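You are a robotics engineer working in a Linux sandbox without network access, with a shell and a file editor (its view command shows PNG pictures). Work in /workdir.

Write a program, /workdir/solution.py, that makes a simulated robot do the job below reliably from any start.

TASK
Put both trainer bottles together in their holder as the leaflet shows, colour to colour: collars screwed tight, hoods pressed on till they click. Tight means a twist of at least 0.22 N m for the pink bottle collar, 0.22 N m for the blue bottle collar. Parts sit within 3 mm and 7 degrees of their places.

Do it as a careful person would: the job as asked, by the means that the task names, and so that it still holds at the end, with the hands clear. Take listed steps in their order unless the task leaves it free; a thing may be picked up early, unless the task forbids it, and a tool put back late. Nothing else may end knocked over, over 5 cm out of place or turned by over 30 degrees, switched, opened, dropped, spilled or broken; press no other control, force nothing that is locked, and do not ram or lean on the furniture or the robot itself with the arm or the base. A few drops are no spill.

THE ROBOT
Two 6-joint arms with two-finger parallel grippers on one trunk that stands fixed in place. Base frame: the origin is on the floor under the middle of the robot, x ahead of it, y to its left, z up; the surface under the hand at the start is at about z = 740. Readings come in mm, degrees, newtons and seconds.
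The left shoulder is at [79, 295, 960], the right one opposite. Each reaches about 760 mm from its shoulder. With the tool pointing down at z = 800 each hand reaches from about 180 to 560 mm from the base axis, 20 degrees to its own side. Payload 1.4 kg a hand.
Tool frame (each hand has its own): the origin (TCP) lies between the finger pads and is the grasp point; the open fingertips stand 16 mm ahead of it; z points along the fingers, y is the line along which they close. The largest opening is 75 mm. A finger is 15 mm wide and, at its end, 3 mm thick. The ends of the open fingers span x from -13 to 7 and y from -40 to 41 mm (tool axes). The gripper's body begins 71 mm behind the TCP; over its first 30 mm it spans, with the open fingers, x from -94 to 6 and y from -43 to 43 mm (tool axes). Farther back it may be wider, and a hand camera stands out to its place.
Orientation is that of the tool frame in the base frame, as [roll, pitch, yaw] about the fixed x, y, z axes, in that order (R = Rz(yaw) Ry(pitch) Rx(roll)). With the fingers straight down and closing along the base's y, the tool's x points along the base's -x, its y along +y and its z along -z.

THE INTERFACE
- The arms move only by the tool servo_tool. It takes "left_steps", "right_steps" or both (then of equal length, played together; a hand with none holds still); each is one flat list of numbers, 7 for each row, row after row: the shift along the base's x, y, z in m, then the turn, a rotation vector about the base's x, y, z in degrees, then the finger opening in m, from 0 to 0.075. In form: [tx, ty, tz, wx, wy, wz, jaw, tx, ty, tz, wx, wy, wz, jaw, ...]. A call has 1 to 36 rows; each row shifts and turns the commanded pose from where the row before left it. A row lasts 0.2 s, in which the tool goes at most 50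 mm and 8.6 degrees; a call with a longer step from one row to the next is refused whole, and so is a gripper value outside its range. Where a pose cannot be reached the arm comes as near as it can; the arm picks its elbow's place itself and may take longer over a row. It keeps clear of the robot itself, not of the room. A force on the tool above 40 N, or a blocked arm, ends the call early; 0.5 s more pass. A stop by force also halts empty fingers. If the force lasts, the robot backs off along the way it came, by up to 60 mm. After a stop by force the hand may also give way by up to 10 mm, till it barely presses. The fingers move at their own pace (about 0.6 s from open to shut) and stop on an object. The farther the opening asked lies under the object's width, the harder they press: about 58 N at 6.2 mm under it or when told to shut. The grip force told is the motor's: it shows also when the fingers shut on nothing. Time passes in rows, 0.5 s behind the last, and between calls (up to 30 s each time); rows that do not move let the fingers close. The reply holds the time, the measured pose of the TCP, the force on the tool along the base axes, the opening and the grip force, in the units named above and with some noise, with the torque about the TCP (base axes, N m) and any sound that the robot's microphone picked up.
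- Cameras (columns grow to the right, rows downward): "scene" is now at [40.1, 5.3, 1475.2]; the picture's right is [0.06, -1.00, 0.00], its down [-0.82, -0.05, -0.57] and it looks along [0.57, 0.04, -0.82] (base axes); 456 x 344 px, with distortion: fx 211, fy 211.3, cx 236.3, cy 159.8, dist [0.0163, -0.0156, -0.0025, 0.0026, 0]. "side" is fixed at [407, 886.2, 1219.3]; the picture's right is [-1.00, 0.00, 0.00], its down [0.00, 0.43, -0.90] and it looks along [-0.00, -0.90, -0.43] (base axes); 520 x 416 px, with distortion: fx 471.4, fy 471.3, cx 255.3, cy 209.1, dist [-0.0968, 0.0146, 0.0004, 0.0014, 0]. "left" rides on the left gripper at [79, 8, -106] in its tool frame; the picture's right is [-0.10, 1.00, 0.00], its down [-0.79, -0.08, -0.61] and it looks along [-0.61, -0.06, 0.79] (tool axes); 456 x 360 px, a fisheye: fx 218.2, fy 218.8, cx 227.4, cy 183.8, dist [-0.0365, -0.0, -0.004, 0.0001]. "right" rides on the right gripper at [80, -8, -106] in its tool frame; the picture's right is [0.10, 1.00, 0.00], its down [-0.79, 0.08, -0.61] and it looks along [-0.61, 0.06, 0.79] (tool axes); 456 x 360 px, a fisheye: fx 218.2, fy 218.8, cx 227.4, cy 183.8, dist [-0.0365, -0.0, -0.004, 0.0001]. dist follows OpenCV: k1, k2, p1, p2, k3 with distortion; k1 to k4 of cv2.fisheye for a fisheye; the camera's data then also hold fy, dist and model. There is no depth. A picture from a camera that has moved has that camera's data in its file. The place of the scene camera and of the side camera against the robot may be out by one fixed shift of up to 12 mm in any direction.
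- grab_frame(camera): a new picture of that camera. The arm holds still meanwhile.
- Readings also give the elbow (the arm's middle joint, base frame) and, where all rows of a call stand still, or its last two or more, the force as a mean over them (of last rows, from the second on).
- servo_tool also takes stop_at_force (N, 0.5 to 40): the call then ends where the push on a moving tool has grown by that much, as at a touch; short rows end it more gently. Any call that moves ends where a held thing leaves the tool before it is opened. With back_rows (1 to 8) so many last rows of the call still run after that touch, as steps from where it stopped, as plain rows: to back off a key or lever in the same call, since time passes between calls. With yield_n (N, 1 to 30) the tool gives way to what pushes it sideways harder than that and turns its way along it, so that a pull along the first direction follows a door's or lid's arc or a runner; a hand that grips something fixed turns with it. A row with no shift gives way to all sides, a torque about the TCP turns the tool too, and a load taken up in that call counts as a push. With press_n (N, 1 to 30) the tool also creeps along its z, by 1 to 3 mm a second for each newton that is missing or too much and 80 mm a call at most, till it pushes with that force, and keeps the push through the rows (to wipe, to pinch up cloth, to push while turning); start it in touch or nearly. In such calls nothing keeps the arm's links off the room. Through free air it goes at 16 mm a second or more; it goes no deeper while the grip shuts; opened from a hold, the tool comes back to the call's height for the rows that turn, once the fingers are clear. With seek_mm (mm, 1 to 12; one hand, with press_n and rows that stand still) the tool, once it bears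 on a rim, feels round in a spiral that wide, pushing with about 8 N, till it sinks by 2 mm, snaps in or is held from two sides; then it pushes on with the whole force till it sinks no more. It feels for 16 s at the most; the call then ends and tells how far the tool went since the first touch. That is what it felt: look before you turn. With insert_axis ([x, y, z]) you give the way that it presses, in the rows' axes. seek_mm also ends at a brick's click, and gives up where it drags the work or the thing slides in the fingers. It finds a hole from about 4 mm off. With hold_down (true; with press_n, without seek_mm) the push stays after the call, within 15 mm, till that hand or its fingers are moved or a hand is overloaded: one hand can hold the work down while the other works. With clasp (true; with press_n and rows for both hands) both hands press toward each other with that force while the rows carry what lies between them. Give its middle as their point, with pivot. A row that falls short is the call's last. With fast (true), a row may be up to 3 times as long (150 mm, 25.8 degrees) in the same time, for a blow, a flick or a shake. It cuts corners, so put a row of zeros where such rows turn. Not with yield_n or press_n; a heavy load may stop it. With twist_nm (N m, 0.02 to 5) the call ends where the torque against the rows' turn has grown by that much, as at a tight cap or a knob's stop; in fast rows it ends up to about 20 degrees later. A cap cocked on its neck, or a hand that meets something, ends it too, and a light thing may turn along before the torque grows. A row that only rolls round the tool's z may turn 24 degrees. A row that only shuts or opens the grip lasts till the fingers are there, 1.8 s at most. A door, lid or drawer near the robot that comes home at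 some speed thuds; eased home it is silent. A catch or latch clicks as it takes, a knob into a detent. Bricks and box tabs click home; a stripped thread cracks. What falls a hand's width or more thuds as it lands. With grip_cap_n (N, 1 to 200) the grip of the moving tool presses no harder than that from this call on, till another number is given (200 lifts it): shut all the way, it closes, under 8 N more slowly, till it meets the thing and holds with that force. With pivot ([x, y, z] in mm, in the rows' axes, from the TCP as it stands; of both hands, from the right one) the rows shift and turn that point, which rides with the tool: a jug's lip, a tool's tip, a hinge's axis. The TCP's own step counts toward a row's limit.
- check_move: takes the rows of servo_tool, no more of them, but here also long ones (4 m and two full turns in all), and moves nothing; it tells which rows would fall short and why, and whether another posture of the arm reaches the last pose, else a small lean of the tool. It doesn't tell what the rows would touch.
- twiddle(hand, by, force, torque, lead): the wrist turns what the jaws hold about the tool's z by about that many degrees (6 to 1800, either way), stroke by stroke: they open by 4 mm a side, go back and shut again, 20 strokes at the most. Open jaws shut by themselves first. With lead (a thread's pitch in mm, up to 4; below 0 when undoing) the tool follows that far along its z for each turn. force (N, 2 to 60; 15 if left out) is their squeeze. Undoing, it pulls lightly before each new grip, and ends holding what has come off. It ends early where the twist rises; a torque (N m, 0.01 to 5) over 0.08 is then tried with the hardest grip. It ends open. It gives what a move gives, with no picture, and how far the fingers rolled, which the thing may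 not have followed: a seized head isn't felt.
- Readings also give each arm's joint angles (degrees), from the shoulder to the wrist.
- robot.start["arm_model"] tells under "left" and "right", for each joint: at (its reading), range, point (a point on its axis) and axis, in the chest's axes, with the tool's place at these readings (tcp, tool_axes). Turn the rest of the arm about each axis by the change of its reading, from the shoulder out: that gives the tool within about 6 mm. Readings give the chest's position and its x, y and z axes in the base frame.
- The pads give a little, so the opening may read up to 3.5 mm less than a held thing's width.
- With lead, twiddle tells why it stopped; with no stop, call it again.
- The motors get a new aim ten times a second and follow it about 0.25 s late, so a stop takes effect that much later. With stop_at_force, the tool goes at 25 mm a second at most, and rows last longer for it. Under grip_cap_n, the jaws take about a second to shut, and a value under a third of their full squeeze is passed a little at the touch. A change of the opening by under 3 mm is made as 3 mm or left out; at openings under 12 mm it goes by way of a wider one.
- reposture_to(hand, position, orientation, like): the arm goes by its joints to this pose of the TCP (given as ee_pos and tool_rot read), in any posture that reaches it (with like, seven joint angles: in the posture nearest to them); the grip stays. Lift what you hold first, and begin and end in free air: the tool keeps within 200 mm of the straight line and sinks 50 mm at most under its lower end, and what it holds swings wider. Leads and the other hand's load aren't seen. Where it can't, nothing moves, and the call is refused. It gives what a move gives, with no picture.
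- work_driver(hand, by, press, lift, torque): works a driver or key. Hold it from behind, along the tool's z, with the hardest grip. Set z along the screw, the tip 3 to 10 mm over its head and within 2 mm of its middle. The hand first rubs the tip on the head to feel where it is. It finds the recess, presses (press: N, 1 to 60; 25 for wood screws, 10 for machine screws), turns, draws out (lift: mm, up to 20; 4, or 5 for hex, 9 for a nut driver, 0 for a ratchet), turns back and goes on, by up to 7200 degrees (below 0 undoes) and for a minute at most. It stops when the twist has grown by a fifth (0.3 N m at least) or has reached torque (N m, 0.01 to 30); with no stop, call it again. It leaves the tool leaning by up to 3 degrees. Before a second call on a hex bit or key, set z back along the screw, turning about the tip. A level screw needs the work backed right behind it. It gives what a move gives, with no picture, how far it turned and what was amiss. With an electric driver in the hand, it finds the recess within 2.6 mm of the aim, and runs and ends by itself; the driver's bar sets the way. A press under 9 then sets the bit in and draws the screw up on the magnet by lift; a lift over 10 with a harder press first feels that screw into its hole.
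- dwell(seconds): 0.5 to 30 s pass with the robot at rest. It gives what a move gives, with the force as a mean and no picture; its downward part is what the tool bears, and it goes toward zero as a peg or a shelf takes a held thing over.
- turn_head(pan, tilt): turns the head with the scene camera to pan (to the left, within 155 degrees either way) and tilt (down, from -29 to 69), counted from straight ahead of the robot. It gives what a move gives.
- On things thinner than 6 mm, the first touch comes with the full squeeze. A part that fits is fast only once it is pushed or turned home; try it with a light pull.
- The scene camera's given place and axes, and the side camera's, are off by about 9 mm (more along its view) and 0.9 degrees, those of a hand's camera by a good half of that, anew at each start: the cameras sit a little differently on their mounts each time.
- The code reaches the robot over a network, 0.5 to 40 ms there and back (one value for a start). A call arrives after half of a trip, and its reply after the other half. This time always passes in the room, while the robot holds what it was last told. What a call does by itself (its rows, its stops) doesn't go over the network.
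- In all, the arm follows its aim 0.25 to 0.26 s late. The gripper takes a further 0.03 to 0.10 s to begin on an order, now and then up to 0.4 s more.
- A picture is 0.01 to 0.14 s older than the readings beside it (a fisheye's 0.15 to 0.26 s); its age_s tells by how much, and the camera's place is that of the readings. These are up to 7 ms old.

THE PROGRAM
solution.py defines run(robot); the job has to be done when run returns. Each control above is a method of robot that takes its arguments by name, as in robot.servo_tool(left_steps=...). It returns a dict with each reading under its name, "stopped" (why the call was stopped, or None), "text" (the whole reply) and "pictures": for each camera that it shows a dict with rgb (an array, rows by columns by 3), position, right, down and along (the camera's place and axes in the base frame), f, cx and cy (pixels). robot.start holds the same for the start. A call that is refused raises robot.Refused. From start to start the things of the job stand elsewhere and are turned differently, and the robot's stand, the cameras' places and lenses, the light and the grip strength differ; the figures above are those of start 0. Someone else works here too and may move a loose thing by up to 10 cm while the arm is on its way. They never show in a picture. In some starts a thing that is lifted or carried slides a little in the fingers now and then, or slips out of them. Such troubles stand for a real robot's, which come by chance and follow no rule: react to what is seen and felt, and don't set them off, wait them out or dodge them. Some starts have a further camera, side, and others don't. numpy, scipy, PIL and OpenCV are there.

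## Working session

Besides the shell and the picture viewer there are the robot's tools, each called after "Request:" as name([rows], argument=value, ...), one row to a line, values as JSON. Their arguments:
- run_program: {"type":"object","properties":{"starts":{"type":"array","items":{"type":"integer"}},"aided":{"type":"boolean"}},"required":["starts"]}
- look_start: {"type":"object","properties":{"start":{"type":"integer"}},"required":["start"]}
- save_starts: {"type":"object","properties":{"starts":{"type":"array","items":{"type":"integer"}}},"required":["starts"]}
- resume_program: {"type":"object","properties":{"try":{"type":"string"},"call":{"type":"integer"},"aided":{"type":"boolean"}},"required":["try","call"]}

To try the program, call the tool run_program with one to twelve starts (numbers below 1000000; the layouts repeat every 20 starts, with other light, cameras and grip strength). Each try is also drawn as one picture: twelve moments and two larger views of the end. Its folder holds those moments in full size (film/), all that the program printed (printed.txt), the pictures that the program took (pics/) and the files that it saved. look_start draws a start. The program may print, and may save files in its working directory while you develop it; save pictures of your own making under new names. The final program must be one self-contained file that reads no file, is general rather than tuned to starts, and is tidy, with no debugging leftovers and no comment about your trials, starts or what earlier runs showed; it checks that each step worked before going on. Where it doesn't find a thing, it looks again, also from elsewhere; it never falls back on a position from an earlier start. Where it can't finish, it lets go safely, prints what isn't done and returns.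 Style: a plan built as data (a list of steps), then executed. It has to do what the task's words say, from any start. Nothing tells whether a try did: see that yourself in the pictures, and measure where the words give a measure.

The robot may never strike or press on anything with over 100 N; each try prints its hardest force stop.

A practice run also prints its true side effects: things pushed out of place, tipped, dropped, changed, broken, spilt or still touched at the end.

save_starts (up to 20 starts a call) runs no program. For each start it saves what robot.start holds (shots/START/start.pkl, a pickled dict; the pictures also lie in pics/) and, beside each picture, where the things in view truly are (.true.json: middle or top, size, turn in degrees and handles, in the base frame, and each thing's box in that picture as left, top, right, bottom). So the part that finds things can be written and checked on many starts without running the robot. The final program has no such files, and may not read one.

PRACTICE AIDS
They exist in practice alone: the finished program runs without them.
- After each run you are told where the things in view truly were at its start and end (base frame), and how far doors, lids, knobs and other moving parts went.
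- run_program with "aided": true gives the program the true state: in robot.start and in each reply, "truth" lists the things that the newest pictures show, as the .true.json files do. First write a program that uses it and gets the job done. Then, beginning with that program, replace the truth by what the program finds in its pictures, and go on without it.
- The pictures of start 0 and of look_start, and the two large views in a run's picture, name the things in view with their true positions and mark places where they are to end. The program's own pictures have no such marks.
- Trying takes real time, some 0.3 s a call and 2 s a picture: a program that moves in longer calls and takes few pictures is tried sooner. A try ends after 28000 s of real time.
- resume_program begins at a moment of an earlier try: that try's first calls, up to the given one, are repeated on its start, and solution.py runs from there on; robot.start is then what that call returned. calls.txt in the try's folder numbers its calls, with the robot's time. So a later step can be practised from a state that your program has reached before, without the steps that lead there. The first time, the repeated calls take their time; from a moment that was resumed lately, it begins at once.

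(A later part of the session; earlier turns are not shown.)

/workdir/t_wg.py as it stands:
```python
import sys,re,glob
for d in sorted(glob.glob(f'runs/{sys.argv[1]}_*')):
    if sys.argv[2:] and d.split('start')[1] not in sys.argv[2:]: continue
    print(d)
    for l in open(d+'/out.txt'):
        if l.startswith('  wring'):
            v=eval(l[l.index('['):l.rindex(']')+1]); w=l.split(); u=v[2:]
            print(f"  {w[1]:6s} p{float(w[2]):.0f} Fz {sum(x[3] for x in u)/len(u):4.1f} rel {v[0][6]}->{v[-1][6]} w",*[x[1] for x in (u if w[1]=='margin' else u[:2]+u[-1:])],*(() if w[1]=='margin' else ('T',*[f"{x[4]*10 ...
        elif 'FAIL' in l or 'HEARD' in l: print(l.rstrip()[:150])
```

Request:
run_program(starts=[84,85,86,87,88,89,90,91,92,93,94,95], aided=true)

```text
start 84: the program ran to its end; ended at 523 s after 417 calls; force stops 0; side effects: none; picture: runs/022_start84/film.png
truly, at the start (base frame, mm): twin bottle holder middle [300.0, 43.0, 754.0], turned 2.0 degrees; pink trainer bottle middle [414.0, 301.0, 800.0], turned -83.0 degrees; pink handle ring middle [387.0, 419.0, 777.0], turned -83.0 degrees; vent straw middle [303.0, 452.0, 793.0], turned -83.0 degrees; wide teat middle [333.0, 339.0, 764.0], turned -83.0 degrees; blue trainer bottle middle [418.0, -167.0, 800.0], turned -89.0 degrees; blue handle ring middle [407.0, -287.0, 777.0], turned -89.0 degrees; vent straw middle [328.0, -331.0, 793.0], turned -89.0 degrees; wide teat middle [342.0, -215.0, 764.0], turned -89.0 degrees; pink bottle collar middle [280.0, 282.0, 756.0], turned -83.0 degrees; pink teat hood middle [265.0, 384.0, 766.0], turned -83.0 degrees; blue bottle collar middle [282.0, -166.0, 756.0], turned -89.0 degrees; blue teat hood middle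 [282.0, -269.0, 766.0], turned -89.0 degrees; cream bottle tray middle [351.0, -243.0, 773.0], turned -89.0 degrees; white bottle tray middle [338.0, 368.0, 773.0], turned -83.0 degrees; trainer bottle leaflet middle [611.0, 55.0, 873.0], turned -84.0 degrees
truly, at the end (base frame, mm): twin bottle holder middle [305.0, 37.0, 754.0], turned 5.0 degrees; pink trainer bottle middle [240.0, 31.0, 804.0], turned -34.0 degrees; pink handle ring middle [240.0, 31.0, 812.0], turned -121.0 degrees; vent straw middle [240.0, 31.0, 823.0], turned -115.0 degrees; wide teat middle [240.0, 31.0, 881.0], turned -118.0 degrees; blue trainer bottle middle [370.0, 42.0, 804.0], turned -59.0 degrees; blue handle ring middle [407.0, -287.0, 777.0], turned -89.0 degrees; vent straw middle [328.0, -331.0, 793.0], turned -89.0 degrees; wide teat middle [342.0, -215.0, 764.0], turned -89.0 degrees; pink bottle collar middle [240.0, 31.0, 857.0], turned 34.0 degrees; pink teat hood middle [265.0, 384.0, 766.0], turned -83.0 degrees; blue bottle collar middle [282.0, -166.0, 756.0], turned -89.0 degrees; blue teat hood middle [282.0, -269.0, 766.0], turned -89.0 degrees; white bottle tray middle [338.0, 368.0, 773.0], turned -83.0 degrees; cream bottle tray middle [351.0, -243.0, 773.0], turned -89.0 degrees
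fit pink teat: the pink teat has left the hand
left 0 t 522.9 calls 417

start 85: the program ran to its end; ended at 594 s after 502 calls; force stops 0; side effects: none; picture: runs/022_start85/film.png
truly, at the start (base frame, mm): twin bottle holder middle [485.0, -96.0, 754.0], turned -64.0 degrees; pink trainer bottle middle [557.0, 105.0, 800.0], turned -91.0 degrees; pink handle ring middle [547.0, 225.0, 777.0], turned -91.0 degrees; vent straw middle [468.0, 270.0, 793.0], turned -91.0 degrees; wide teat middle [482.0, 154.0, 764.0], turned -91.0 degrees; blue trainer bottle middle [558.0, -295.0, 800.0], turned -90.0 degrees; blue handle ring middle [545.0, -415.0, 777.0], turned -90.0 degrees; vent straw middle [465.0, -458.0, 793.0], turned -90.0 degrees; wide teat middle [482.0, -342.0, 764.0], turned -90.0 degrees; pink bottle collar middle [421.0, 105.0, 756.0], turned -91.0 degrees; pink teat hood middle [422.0, 208.0, 766.0], turned -91.0 degrees; blue bottle collar middle [422.0, -292.0, 756.0], turned -90.0 degrees; blue teat hood middle [420.0, -395.0, 766.0], turned -90.0 degrees; cream bottle tray middle [490.0, -370.0, 773.0], turned -90.0 degrees; white bottle tray middle [491.0, 182.0, 773.0], turned -91.0 degrees
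truly, at the end (base frame, mm): twin bottle holder middle [478.0, -111.0, 754.0], turned -59.0 degrees; pink trainer bottle middle [444.0, -55.0, 804.0], turned -175.0 degrees; pink handle ring middle [445.0, -56.0, 812.0], turned -123.0 degrees; vent straw middle [445.0, -55.0, 823.0], turned 157.0 degrees; wide teat middle [445.0, -56.0, 881.0], turned -179.0 degrees; blue trainer bottle middle [511.0, -166.0, 804.0], turned -66.0 degrees; blue handle ring middle [545.0, -415.0, 777.0], turned -90.0 degrees; vent straw middle [465.0, -458.0, 793.0], turned -90.0 degrees; wide teat middle [482.0, -342.0, 764.0], turned -90.0 degrees; pink bottle collar middle [444.0, -55.0, 857.0], turned 47.0 degrees; pink teat hood middle [421.0, 208.0, 766.0], turned -91.0 degrees; blue bottle collar middle [422.0, -292.0, 756.0], turned -90.0 degrees; blue teat hood middle [420.0, -395.0, 766.0], turned -90.0 degrees; cream bottle tray middle [490.0, -370.0, 773.0], turned -90.0 degrees; white bottle tray middle [491.0, 181.0, 773.0], turned -91.0 degrees
tighten pink collar: the pink collar is not where it was
left 0 t 594.4 calls 502

start 86: the program ran to its end; ended at 524 s after 417 calls; force stops 0; side effects: none; picture: runs/022_start86/film.png
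truly, at the start (base frame, mm): twin bottle holder middle [431.0, 52.0, 754.0], turned -174.0 degrees; pink trainer bottle middle [502.0, 166.0, 796.0], turned -120.0 degrees; pink handle ring middle [507.0, 361.0, 777.0], turned -96.0 degrees; vent straw middle [431.0, 411.0, 793.0], turned -96.0 degrees; wide teat middle [437.0, 294.0, 764.0], turned -96.0 degrees; blue trainer bottle middle [570.0, -49.0, 796.0], turned 9.0 degrees; blue handle ring middle [512.0, -275.0, 777.0], turned -83.0 degrees; vent straw middle [437.0, -328.0, 793.0], turned -83.0 degrees; wide teat middle [440.0, -211.0, 764.0], turned -83.0 degrees; pink bottle collar middle [373.0, 250.0, 756.0], turned -96.0 degrees; pink teat hood middle [381.0, 353.0, 766.0], turned -96.0 degrees; blue bottle collar middle [374.0, -169.0, 756.0], turned -83.0 degrees; blue teat hood middle [385.0, -271.0, 766.0], turned -83.0 degrees; white bottle tray middle [448.0, 321.0, 773.0], turned -96.0 degrees; cream bottle tray middle [451.0, -238.0, 773.0], turned -83.0 degrees; trainer bottle leaflet middle [718.0, 103.0, 873.0], turned -90.0 degrees
truly, at the end (base frame, mm): twin bottle holder middle [434.0, 47.0, 754.0], turned -176.0 degrees; pink trainer bottle middle [499.0, 52.0, 804.0], turned -73.0 degrees; pink handle ring middle [499.0, 53.0, 812.0], turned -114.0 degrees; vent straw middle [499.0, 52.0, 823.0], turned -97.0 degrees; wide teat middle [500.0, 52.0, 881.0], turned -76.0 degrees; blue trainer bottle middle [369.0, 43.0, 804.0], turned 34.0 degrees; blue handle ring middle [512.0, -275.0, 777.0], turned -83.0 degrees; vent straw middle [437.0, -328.0, 793.0], turned -83.0 degrees; wide teat middle [440.0, -211.0, 764.0], turned -83.0 degrees; pink bottle collar middle [499.0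, 52.0, 857.0], turned 159.0 degrees; pink teat hood middle [380.0, 352.0, 766.0], turned -95.0 degrees; blue bottle collar middle [374.0, -169.0, 756.0], turned -83.0 degrees; blue teat hood middle [385.0, -271.0, 766.0], turned -83.0 degrees; white bottle tray middle [448.0, 321.0, 773.0], turned -95.0 degrees; cream bottle tray middle [451.0, -238.0, 773.0], turned -83.0 degrees
left 0 t 523.9 calls 417

start 87: the program ran to its end; ended at 537 s after 421 calls; force stops 0; side effects: none; picture: runs/022_start87/film.png
truly, at the start (base frame, mm): twin bottle holder middle [320.0, 25.0, 754.0], turned 151.0 degrees; pink trainer bottle middle [513.0, 332.0, 796.0], turned 28.0 degrees; pink handle ring middle [395.0, 385.0, 777.0], turned -90.0 degrees; vent straw middle [315.0, 428.0, 793.0], turned -90.0 degrees; wide teat middle [332.0, 312.0, 764.0], turned -90.0 degrees; blue trainer bottle middle [418.0, -175.0, 800.0], turned -176.0 degrees; blue handle ring middle [403.0, -281.0, 777.0], turned -84.0 degrees; vent straw middle [328.0, -332.0, 793.0], turned -84.0 degrees; wide teat middle [333.0, -215.0, 764.0], turned -84.0 degrees; pink bottle collar middle [272.0, 262.0, 756.0], turned -90.0 degrees; pink teat hood middle [270.0, 365.0, 766.0], turned -90.0 degrees; blue bottle collar middle [269.0, -171.0, 756.0], turned -84.0 degrees; blue teat hood middle [277.0, -274.0, 766.0], turned -84.0 degrees; cream bottle tray middle [344.0, -242.0, 773.0], turned -84.0 degrees; white bottle tray middle [340.0, 340.0, 773.0], turned -90.0 degrees; trainer bottle leaflet middle [611.0, 37.0, 873.0], turned -98.0 degrees
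truly, at the end (base frame, mm): twin bottle holder middle [319.0, 13.0, 754.0], turned 156.0 degrees; pink trainer bottle middle [378.0, -13.0, 804.0], turned -12.0 degrees; pink handle ring middle [395.0, 385.0, 777.0], turned -90.0 degrees; vent straw middle [315.0, 428.0, 793.0], turned -90.0 degrees; wide teat middle [332.0, 312.0, 764.0], turned -90.0 degrees; blue trainer bottle middle [260.0, 40.0, 804.0], turned -46.0 degrees; blue handle ring middle [259.0, 40.0, 812.0], turned 59.0 degrees; vent straw middle [260.0, 40.0, 823.0], turned 69.0 degrees; wide teat middle [260.0, 41.0, 881.0], turned 30.0 degrees; pink bottle collar middle [272.0, 262.0, 756.0], turned -90.0 degrees; pink teat hood middle [270.0, 365.0, 766.0], turned -90.0 degrees; blue bottle collar middle [260.0, 40.0, 857.0], turned -124.0 degrees; blue teat hood middle [277.0, -274.0, 766.0], turned -84.0 degrees; white bottle tray middle [340.0, 340.0, 773.0], turned -90.0 degrees; cream bottle tray middle [344.0, -242.0, 773.0], turned -84.0 degrees
fit blue collar: the blue collar is not where it was
left 0 t 537.5 calls 421

start 88: the program ran to its end; ended at 466 s after 391 calls; force stops 0; side effects: none; picture: runs/022_start88/film.png
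truly, at the start (base frame, mm): twin bottle holder middle [449.0, -36.0, 754.0], turned 158.0 degrees; pink trainer bottle middle [499.0, 177.0, 800.0], turned -103.0 degrees; pink handle ring middle [512.0, 297.0, 777.0], turned -103.0 degrees; vent straw middle [444.0, 356.0, 793.0], turned -103.0 degrees; wide teat middle [435.0, 239.0, 764.0], turned -103.0 degrees; blue trainer bottle middle [516.0, -228.0, 800.0], turned -91.0 degrees; blue handle ring middle [501.0, -348.0, 777.0], turned -91.0 degrees; vent straw middle [421.0, -391.0, 793.0], turned -91.0 degrees; wide teat middle [439.0, -275.0, 764.0], turned -91.0 degrees; pink bottle collar middle [366.0, 203.0, 756.0], turned -103.0 degrees; pink teat hood middle [386.0, 304.0, 766.0], turned -103.0 degrees; blue bottle collar middle [380.0, -224.0, 756.0], turned -91.0 degrees; blue teat hood middle [377.0, -327.0, 766.0], turned -91.0 degrees; cream bottle tray middle [447.0, -303.0, 773.0], turned -91.0 degrees; white bottle tray middle [449.0, 265.0, 773.0], turned -103.0 degrees; trainer bottle leaflet middle [720.0, -19.0, 873.0], turned -85.0 degrees
truly, at the end (base frame, mm): twin bottle holder middle [448.0, -38.0, 754.0], turned 159.0 degrees; pink trainer bottle middle [508.0, -61.0, 804.0], turned -125.0 degrees; pink handle ring middle [512.0, 297.0, 777.0], turned -103.0 degrees; vent straw middle [444.0, 356.0, 793.0], turned -103.0 degrees; wide teat middle [435.0, 239.0, 764.0], turned -103.0 degrees; blue trainer bottle middle [387.0, -15.0, 804.0], turned 39.0 degrees; blue handle ring middle [387.0, -14.0, 812.0], turned 73.0 degrees; vent straw middle [387.0, -15.0, 823.0], turned 55.0 degrees; wide teat middle [386.0, -14.0, 881.0], turned 68.0 degrees; pink bottle collar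 middle [366.0, 203.0, 756.0], turned -103.0 degrees; pink teat hood middle [386.0, 304.0, 766.0], turned -103.0 degrees; blue bottle collar middle [387.0, -15.0, 857.0], turned -152.0 degrees; blue teat hood middle [377.0, -327.0, 766.0], turned -91.0 degrees; cream bottle tray middle [447.0, -303.0, 773.0], turned -91.0 degrees; white bottle tray middle [449.0, 265.0, 773.0], turned -103.0 degrees
left 0 t 465.7 calls 391

start 89: the program ran to its end; ended at 622 s after 524 calls; force stops 0; side effects: none; picture: runs/022_start89/film.png
truly, at the start (base frame, mm): twin bottle holder middle [488.0, 124.0, 754.0], turned 38.0 degrees; pink trainer bottle middle [568.0, 323.0, 800.0], turned -88.0 degrees; pink handle ring middle [550.0, 442.0, 777.0], turned -88.0 degrees; vent straw middle [469.0, 482.0, 793.0], turned -88.0 degrees; wide teat middle [490.0, 367.0, 764.0], turned -88.0 degrees; blue trainer bottle middle [557.0, -121.0, 800.0], turned -90.0 degrees; blue handle ring middle [545.0, -241.0, 777.0], turned -90.0 degrees; vent straw middle [465.0, -285.0, 793.0], turned -90.0 degrees; wide teat middle [481.0, -168.0, 764.0], turned -90.0 degrees; pink bottle collar middle [433.0, 314.0, 756.0], turned -88.0 degrees; pink teat hood middle [426.0, 417.0, 766.0], turned -88.0 degrees; blue bottle collar middle [421.0, -119.0, 756.0], turned -90.0 degrees; blue teat hood middle [420.0, -222.0, 766.0], turned -90.0 degrees; white bottle tray middle [497.0, 395.0, 773.0], turned -88.0 degrees; cream bottle tray middle [490.0, -196.0, 773.0], turned -90.0 degrees
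truly, at the end (base frame, mm): twin bottle holder middle [488.0, 121.0, 754.0], turned 37.0 degrees; pink trainer bottle middle [436.0, 83.0, 804.0], turned -116.0 degrees; pink handle ring middle [550.0, 442.0, 777.0], turned -88.0 degrees; vent straw middle [469.0, 482.0, 793.0], turned -88.0 degrees; wide teat middle [490.0, 367.0, 764.0], turned -88.0 degrees; blue trainer bottle middle [540.0, 161.0, 804.0], turned -10.0 degrees; blue handle ring middle [540.0, 161.0, 812.0], turned 94.0 degrees; vent straw middle [540.0, 161.0, 823.0], turned 15.0 degrees; wide teat middle [540.0, 160.0, 881.0], turned -8.0 degrees; pink bottle collar middle [433.0, 314.0, 756.0], turned -88.0 degrees; pink teat hood middle [426.0, 417.0, 766.0], turned -88.0 degrees; blue bottle collar middle [540.0, 161.0, 857.0], turned -178.0 degrees; blue teat hood middle [420.0, -222.0, 766.0], turned -90.0 degrees; trainer bottle leaflet middle [773.0, 130.0, 873.0], turned -91.0 degrees; white bottle tray middle [497.0, 395.0, 773.0], turned -88.0 degrees; cream bottle tray middle [490.0, -196.0, 773.0], turned -90.0 degrees
fit blue teat: the blue teat has left the hand
fit blue teat: the blue teat is not where it was
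fit blue collar: the blue collar is not where it was
late
left 0 t 621.7 calls 524

start 90: the program ran to its end; ended at 486 s after 395 calls; force stops 0; side effects: none; picture: runs/022_start90/film.png
truly, at the start (base frame, mm): twin bottle holder middle [394.0, 50.0, 754.0], turned -94.0 degrees; pink trainer bottle middle [452.0, 265.0, 800.0], turned -97.0 degrees; pink handle ring middle [453.0, 386.0, 777.0], turned -97.0 degrees; vent straw middle [379.0, 438.0, 793.0], turned -97.0 degrees; wide teat middle [382.0, 320.0, 764.0], turned -97.0 degrees; blue trainer bottle middle [504.0, -40.0, 796.0], turned 10.0 degrees; blue handle ring middle [446.0, -275.0, 777.0], turned -91.0 degrees; vent straw middle [365.0, -316.0, 793.0], turned -91.0 degrees; wide teat middle [384.0, -201.0, 764.0], turned -91.0 degrees; pink bottle collar middle [317.0, 278.0, 756.0], turned -97.0 degrees; pink teat hood middle [327.0, 380.0, 766.0], turned -97.0 degrees; blue bottle collar middle [325.0, -150.0, 756.0], turned -91.0 degrees; blue teat hood middle [321.0, -253.0, 766.0], turned -91.0 degrees; white bottle tray middle [393.0, 347.0, 773.0], turned -97.0 degrees; cream bottle tray middle [392.0, -229.0, 773.0], turned -91.0 degrees; trainer bottle leaflet middle [678.0, 25.0, 873.0], turned -85.0 degrees
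truly, at the end (base frame, mm): twin bottle holder middle [392.0, 40.0, 754.0], turned -94.0 degrees; pink trainer bottle middle [397.0, 105.0, 804.0], turned -121.0 degrees; pink handle ring middle [397.0, 105.0, 812.0], turned 86.0 degrees; vent straw middle [397.0, 105.0, 823.0], turned -159.0 degrees; wide teat middle [396.0, 105.0, 881.0], turned -135.0 degrees; blue trainer bottle middle [388.0, -24.0, 804.0], turned 18.0 degrees; blue handle ring middle [446.0, -275.0, 777.0], turned -91.0 degrees; vent straw middle [365.0, -316.0, 793.0], turned -91.0 degrees; wide teat middle [384.0, -201.0, 764.0], turned -91.0 degrees; pink bottle collar middle [397.0, 105.0, 857.0], turned 1.0 degrees; pink teat hood middle [327.0, 380.0, 766.0], turned -97.0 degrees; blue bottle collar middle [325.0, -150.0, 756.0], turned -91.0 degrees; blue teat hood middle [321.0, -253.0, 766.0], turned -91.0 degrees; white bottle tray middle [393.0, 347.0, 773.0], turned -97.0 degrees; cream bottle tray middle [392.0, -229.0, 773.0], turned -91.0 degrees
left 0 t 485.9 calls 395

start 91: the program ran to its end; ended at 621 s after 510 calls; force stops 0; side effects: pink collar is still touched; picture: runs/022_start91/film.png
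truly, at the start (base frame, mm): twin bottle holder middle [387.0, -67.0, 754.0], turned 42.0 degrees; pink trainer bottle middle [517.0, 113.0, 796.0], turned 165.0 degrees; pink handle ring middle [454.0, 305.0, 777.0], turned -89.0 degrees; vent straw middle [373.0, 346.0, 793.0], turned -89.0 degrees; wide teat middle [393.0, 231.0, 764.0], turned -89.0 degrees; blue trainer bottle middle [529.0, -233.0, 796.0], turned 167.0 degrees; blue handle ring middle [445.0, -365.0, 777.0], turned -90.0 degrees; vent straw middle [365.0, -408.0, 793.0], turned -90.0 degrees; wide teat middle [382.0, -292.0, 764.0], turned -90.0 degrees; pink bottle collar middle [334.0, 179.0, 756.0], turned -89.0 degrees; pink teat hood middle [330.0, 282.0, 766.0], turned -89.0 degrees; blue bottle collar middle [322.0, -242.0, 756.0], turned -90.0 degrees; blue teat hood middle [320.0, -345.0, 766.0], turned -90.0 degrees; cream bottle tray middle [390.0, -320.0, 773.0], turned -90.0 degrees; white bottle tray middle [400.0, 259.0, 773.0], turned -89.0 degrees; trainer bottle leaflet middle [681.0, -28.0, 873.0], turned -89.0 degrees
truly, at the end (base frame, mm): twin bottle holder middle [378.0, -52.0, 754.0], turned 34.0 degrees; pink trainer bottle middle [324.0, -88.0, 802.0], turned 18.0 degrees; pink handle ring middle [324.0, -89.0, 809.0], turned 124.0 degrees; vent straw middle [324.0, -88.0, 820.0], turned 96.0 degrees; wide teat middle [324.0, -88.0, 877.0], turned 99.0 degrees; blue trainer bottle middle [432.0, -16.0, 804.0], turned -172.0 degrees; blue handle ring middle [445.0, -365.0, 777.0], turned -90.0 degrees; vent straw middle [365.0, -408.0, 793.0], turned -90.0 degrees; wide teat middle [382.0, -292.0, 764.0], turned -90.0 degrees; pink bottle collar middle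 [324.0, -87.0, 853.0], turned -73.0 degrees; pink teat hood middle [330.0, 282.0, 766.0], turned -89.0 degrees; blue bottle collar middle [322.0, -242.0, 756.0], turned -90.0 degrees; blue teat hood middle [320.0, -345.0, 766.0], turned -90.0 degrees; cream bottle tray middle [390.0, -320.0, 773.0], turned -90.0 degrees; trainer bottle leaflet middle [681.0, -28.0, 873.0], turned -89.0 degrees; white bottle tray middle [400.0, 259.0, 773.0], turned -89.0 degrees
tighten pink collar: the fingers did not get the pink bottle
late
left 1 t 620.5 calls 510

start 92: the program ran to its end; ended at 620 s after 511 calls; force stops 0; side effects: pink collar is still touched; picture: runs/022_start92/film.png
truly, at the start (base frame, mm): twin bottle holder middle [451.0, 78.0, 754.0], turned 160.0 degrees; pink trainer bottle middle [523.0, 278.0, 800.0], turned -96.0 degrees; pink handle ring middle [523.0, 398.0, 777.0], turned -96.0 degrees; vent straw middle [448.0, 450.0, 793.0], turned -96.0 degrees; wide teat middle [452.0, 333.0, 764.0], turned -96.0 degrees; blue trainer bottle middle [510.0, -65.0, 796.0], turned -137.0 degrees; blue handle ring middle [496.0, -296.0, 777.0], turned -99.0 degrees; vent straw middle [410.0, -326.0, 793.0], turned -99.0 degrees; wide teat middle [445.0, -215.0, 764.0], turned -99.0 degrees; pink bottle collar middle [387.0, 289.0, 756.0], turned -96.0 degrees; pink teat hood middle [397.0, 392.0, 766.0], turned -96.0 degrees; blue bottle collar middle [394.0, -156.0, 756.0], turned -99.0 degrees; blue teat hood middle [376.0, -257.0, 766.0], turned -99.0 degrees; white bottle tray middle [463.0, 360.0, 773.0], turned -96.0 degrees; cream bottle tray middle [449.0, -243.0, 773.0], turned -99.0 degrees; dome cover middle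 [475.0, -405.0, 580.0], turned -90.0 degrees
truly, at the end (base frame, mm): twin bottle holder middle [450.0, 67.0, 754.0], turned 156.0 degrees; pink trainer bottle middle [509.0, 40.0, 805.0], turned -36.0 degrees; pink handle ring middle [510.0, 40.0, 813.0], turned -115.0 degrees; vent straw middle [509.0, 41.0, 824.0], turned -79.0 degrees; wide teat middle [510.0, 40.0, 882.0], turned -48.0 degrees; blue trainer bottle middle [390.0, 94.0, 804.0], turned -122.0 degrees; blue handle ring middle [496.0, -296.0, 777.0], turned -99.0 degrees; vent straw middle [410.0, -326.0, 793.0], turned -99.0 degrees; wide teat middle [445.0, -215.0, 764.0], turned -99.0 degrees; pink bottle collar middle [509.0, 41.0, 858.0], turned 110.0 degrees; pink teat hood middle [396.0, 391.0, 766.0], turned -96.0 degrees; blue bottle collar middle [394.0, -156.0, 756.0], turned -99.0 degrees; blue teat hood middle [376.0, -257.0, 766.0], turned -99.0 degrees; trainer bottle leaflet middle [725.0, 60.0, 873.0], turned -88.0 degrees; cream bottle tray middle [449.0, -243.0, 773.0], turned -99.0 degrees; white bottle tray middle [462.0, 359.0, 773.0], turned -96.0 degrees
tighten pink collar: the right hand does not get to the pink collar
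tighten pink collar: the right hand does not get to the pink collar
late
left 1 t 620.4 calls 511

start 93: the program ran to its end; ended at 498 s after 399 calls; force stops 0; side effects: none; picture: runs/022_start93/film.png
truly, at the start (base frame, mm): twin bottle holder middle [350.0, 109.0, 754.0], turned 169.0 degrees; pink trainer bottle middle [427.0, 229.0, 796.0], turned 8.0 degrees; pink handle ring middle [406.0, 470.0, 777.0], turned -84.0 degrees; vent straw middle [321.0, 504.0, 793.0], turned -84.0 degrees; wide teat middle [351.0, 390.0, 764.0], turned -84.0 degrees; blue trainer bottle middle [481.0, -3.0, 796.0], turned 179.0 degrees; blue handle ring middle [391.0, -216.0, 777.0], turned -91.0 degrees; vent straw middle [311.0, -258.0, 793.0], turned -91.0 degrees; wide teat middle [329.0, -142.0, 764.0], turned -91.0 degrees; pink bottle collar middle [298.0, 334.0, 756.0], turned -84.0 degrees; pink teat hood middle [284.0, 436.0, 766.0], turned -84.0 degrees; blue bottle collar middle [270.0, -91.0, 756.0], turned -91.0 degrees; blue teat hood middle [267.0, -194.0, 766.0], turned -91.0 degrees; white bottle tray middle [356.0, 419.0, 773.0], turned -84.0 degrees; cream bottle tray middle [337.0, -170.0, 773.0], turned -91.0 degrees; trainer bottle leaflet middle [626.0, 110.0, 873.0], turned -91.0 degrees
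truly, at the end (base frame, mm): twin bottle holder middle [348.0, 100.0, 754.0], turned 173.0 degrees; pink trainer bottle middle [413.0, 92.0, 804.0], turned -7.0 degrees; pink handle ring middle [406.0, 470.0, 777.0], turned -84.0 degrees; vent straw middle [321.0, 504.0, 793.0], turned -84.0 degrees; wide teat middle [351.0, 390.0, 764.0], turned -84.0 degrees; blue trainer bottle middle [284.0, 109.0, 804.0], turned -66.0 degrees; blue handle ring middle [284.0, 109.0, 812.0], turned 69.0 degrees; vent straw middle [284.0, 109.0, 823.0], turned 7.0 degrees; wide teat middle [284.0, 109.0, 881.0], turned 14.0 degrees; pink bottle collar middle [298.0, 334.0, 756.0], turned -84.0 degrees; pink teat hood middle [284.0, 436.0, 766.0], turned -84.0 degrees; blue bottle collar middle [284.0, 109.0, 857.0], turned 164.0 degrees; blue teat hood middle [267.0, -194.0, 766.0], turned -91.0 degrees; white bottle tray middle [356.0, 419.0, 773.0], turned -84.0 degrees; cream bottle tray middle [337.0, -170.0, 773.0], turned -91.0 degrees
left 0 t 497.8 calls 399

start 94: the program ran to its end; ended at 516 s after 413 calls; force stops 0; side effects: none; picture: runs/022_start94/film.png
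truly, at the start (base frame, mm): twin bottle holder middle [368.0, 11.0, 754.0], turned 17.0 degrees; pink trainer bottle middle [506.0, 191.0, 796.0], turned -143.0 degrees; pink handle ring middle [395.0, 285.0, 777.0], turned -90.0 degrees; vent straw middle [315.0, 328.0, 793.0], turned -90.0 degrees; wide teat middle [332.0, 212.0, 764.0], turned -90.0 degrees; blue trainer bottle middle [417.0, -224.0, 800.0], turned -88.0 degrees; blue handle ring middle [408.0, -344.0, 777.0], turned -88.0 degrees; vent straw middle [329.0, -390.0, 793.0], turned -88.0 degrees; wide teat middle [342.0, -274.0, 764.0], turned -88.0 degrees; pink bottle collar middle [272.0, 162.0, 756.0], turned -90.0 degrees; pink teat hood middle [270.0, 265.0, 766.0], turned -90.0 degrees; blue bottle collar middle [281.0, -226.0, 756.0], turned -88.0 degrees; blue teat hood middle [282.0, -329.0, 766.0], turned -88.0 degrees; cream bottle tray middle [351.0, -301.0, 773.0], turned -88.0 degrees; white bottle tray middle [340.0, 240.0, 773.0], turned -90.0 degrees; trainer bottle leaflet middle [627.0, -79.0, 873.0], turned -89.0 degrees
truly, at the end (base frame, mm): twin bottle holder middle [368.0, 7.0, 754.0], turned 15.0 degrees; pink trainer bottle middle [305.0, -9.0, 804.0], turned 169.0 degrees; pink handle ring middle [395.0, 285.0, 777.0], turned -90.0 degrees; vent straw middle [315.0, 328.0, 793.0], turned -90.0 degrees; wide teat middle [332.0, 212.0, 764.0], turned -90.0 degrees; blue trainer bottle middle [431.0, 23.0, 804.0], turned -13.0 degrees; blue handle ring middle [431.0, 23.0, 812.0], turned 66.0 degrees; vent straw middle [431.0, 24.0, 823.0], turned 36.0 degrees; wide teat middle [432.0, 24.0, 881.0], turned -35.0 degrees; pink bottle collar middle [272.0, 162.0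, 756.0], turned -90.0 degrees; pink teat hood middle [270.0, 265.0, 766.0], turned -90.0 degrees; blue bottle collar middle [431.0, 23.0, 857.0], turned -165.0 degrees; blue teat hood middle [283.0, -329.0, 766.0], turned -88.0 degrees; cream bottle tray middle [352.0, -301.0, 773.0], turned -88.0 degrees; white bottle tray middle [340.0, 240.0, 773.0], turned -90.0 degrees
left 0 t 515.6 calls 413

start 95: the program ran to its end; ended at 548 s after 450 calls; force stops 0; side effects: none; picture: runs/022_start95/film.png
truly, at the start (base frame, mm): twin bottle holder middle [403.0, 0.0, 754.0], turned -176.0 degrees; pink trainer bottle middle [473.0, 211.0, 800.0], turned -89.0 degrees; pink handle ring middle [457.0, 331.0, 777.0], turned -89.0 degrees; vent straw middle [376.0, 372.0, 793.0], turned -89.0 degrees; wide teat middle [396.0, 256.0, 764.0], turned -89.0 degrees; blue trainer bottle middle [456.0, -204.0, 800.0], turned -83.0 degrees; blue handle ring middle [458.0, -324.0, 777.0], turned -83.0 degrees; vent straw middle [384.0, -377.0, 793.0], turned -83.0 degrees; wide teat middle [386.0, -260.0, 764.0], turned -83.0 degrees; pink bottle collar middle [337.0, 205.0, 756.0], turned -89.0 degrees; pink teat hood middle [332.0, 308.0, 766.0], turned -89.0 degrees; blue bottle collar middle [321.0, -217.0, 756.0], turned -83.0 degrees; blue teat hood middle [332.0, -320.0, 766.0], turned -83.0 degrees; cream bottle tray middle [398.0, -286.0, 773.0], turned -83.0 degrees; white bottle tray middle [403.0, 284.0, 773.0], turned -89.0 degrees; trainer bottle leaflet middle [669.0, 0.0, 873.0], turned -93.0 degrees
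truly, at the end (base frame, mm): twin bottle holder middle [402.0, -3.0, 754.0], turned -175.0 degrees; pink trainer bottle middle [466.0, 3.0, 804.0], turned -115.0 degrees; pink handle ring middle [457.0, 331.0, 777.0], turned -89.0 degrees; vent straw middle [376.0, 372.0, 793.0], turned -89.0 degrees; wide teat middle [396.0, 256.0, 764.0], turned -89.0 degrees; blue trainer bottle middle [337.0, -10.0, 804.0], turned 6.0 degrees; blue handle ring middle [337.0, -9.0, 812.0], turned 67.0 degrees; vent straw middle [337.0, -9.0, 823.0], turned 34.0 degrees; wide teat middle [337.0, -10.0, 881.0], turned 6.0 degrees; pink bottle collar middle [337.0, 205.0, 756.0], turned -89.0 degrees; pink teat hood middle [332.0, 308.0, 766.0], turned -89.0 degrees; blue bottle collar middle [337.0, -10.0, 857.0], turned 152.0 degrees; blue teat hood middle [332.0, -320.0, 766.0], turned -83.0 degrees; white bottle tray middle [403.0, 284.0, 773.0], turned -89.0 degrees; cream bottle tray middle [398.0, -286.0, 773.0], turned -83.0 degrees
tighten blue collar: the left hand does not get to the blue collar
left 0 t 548.0 calls 450
```

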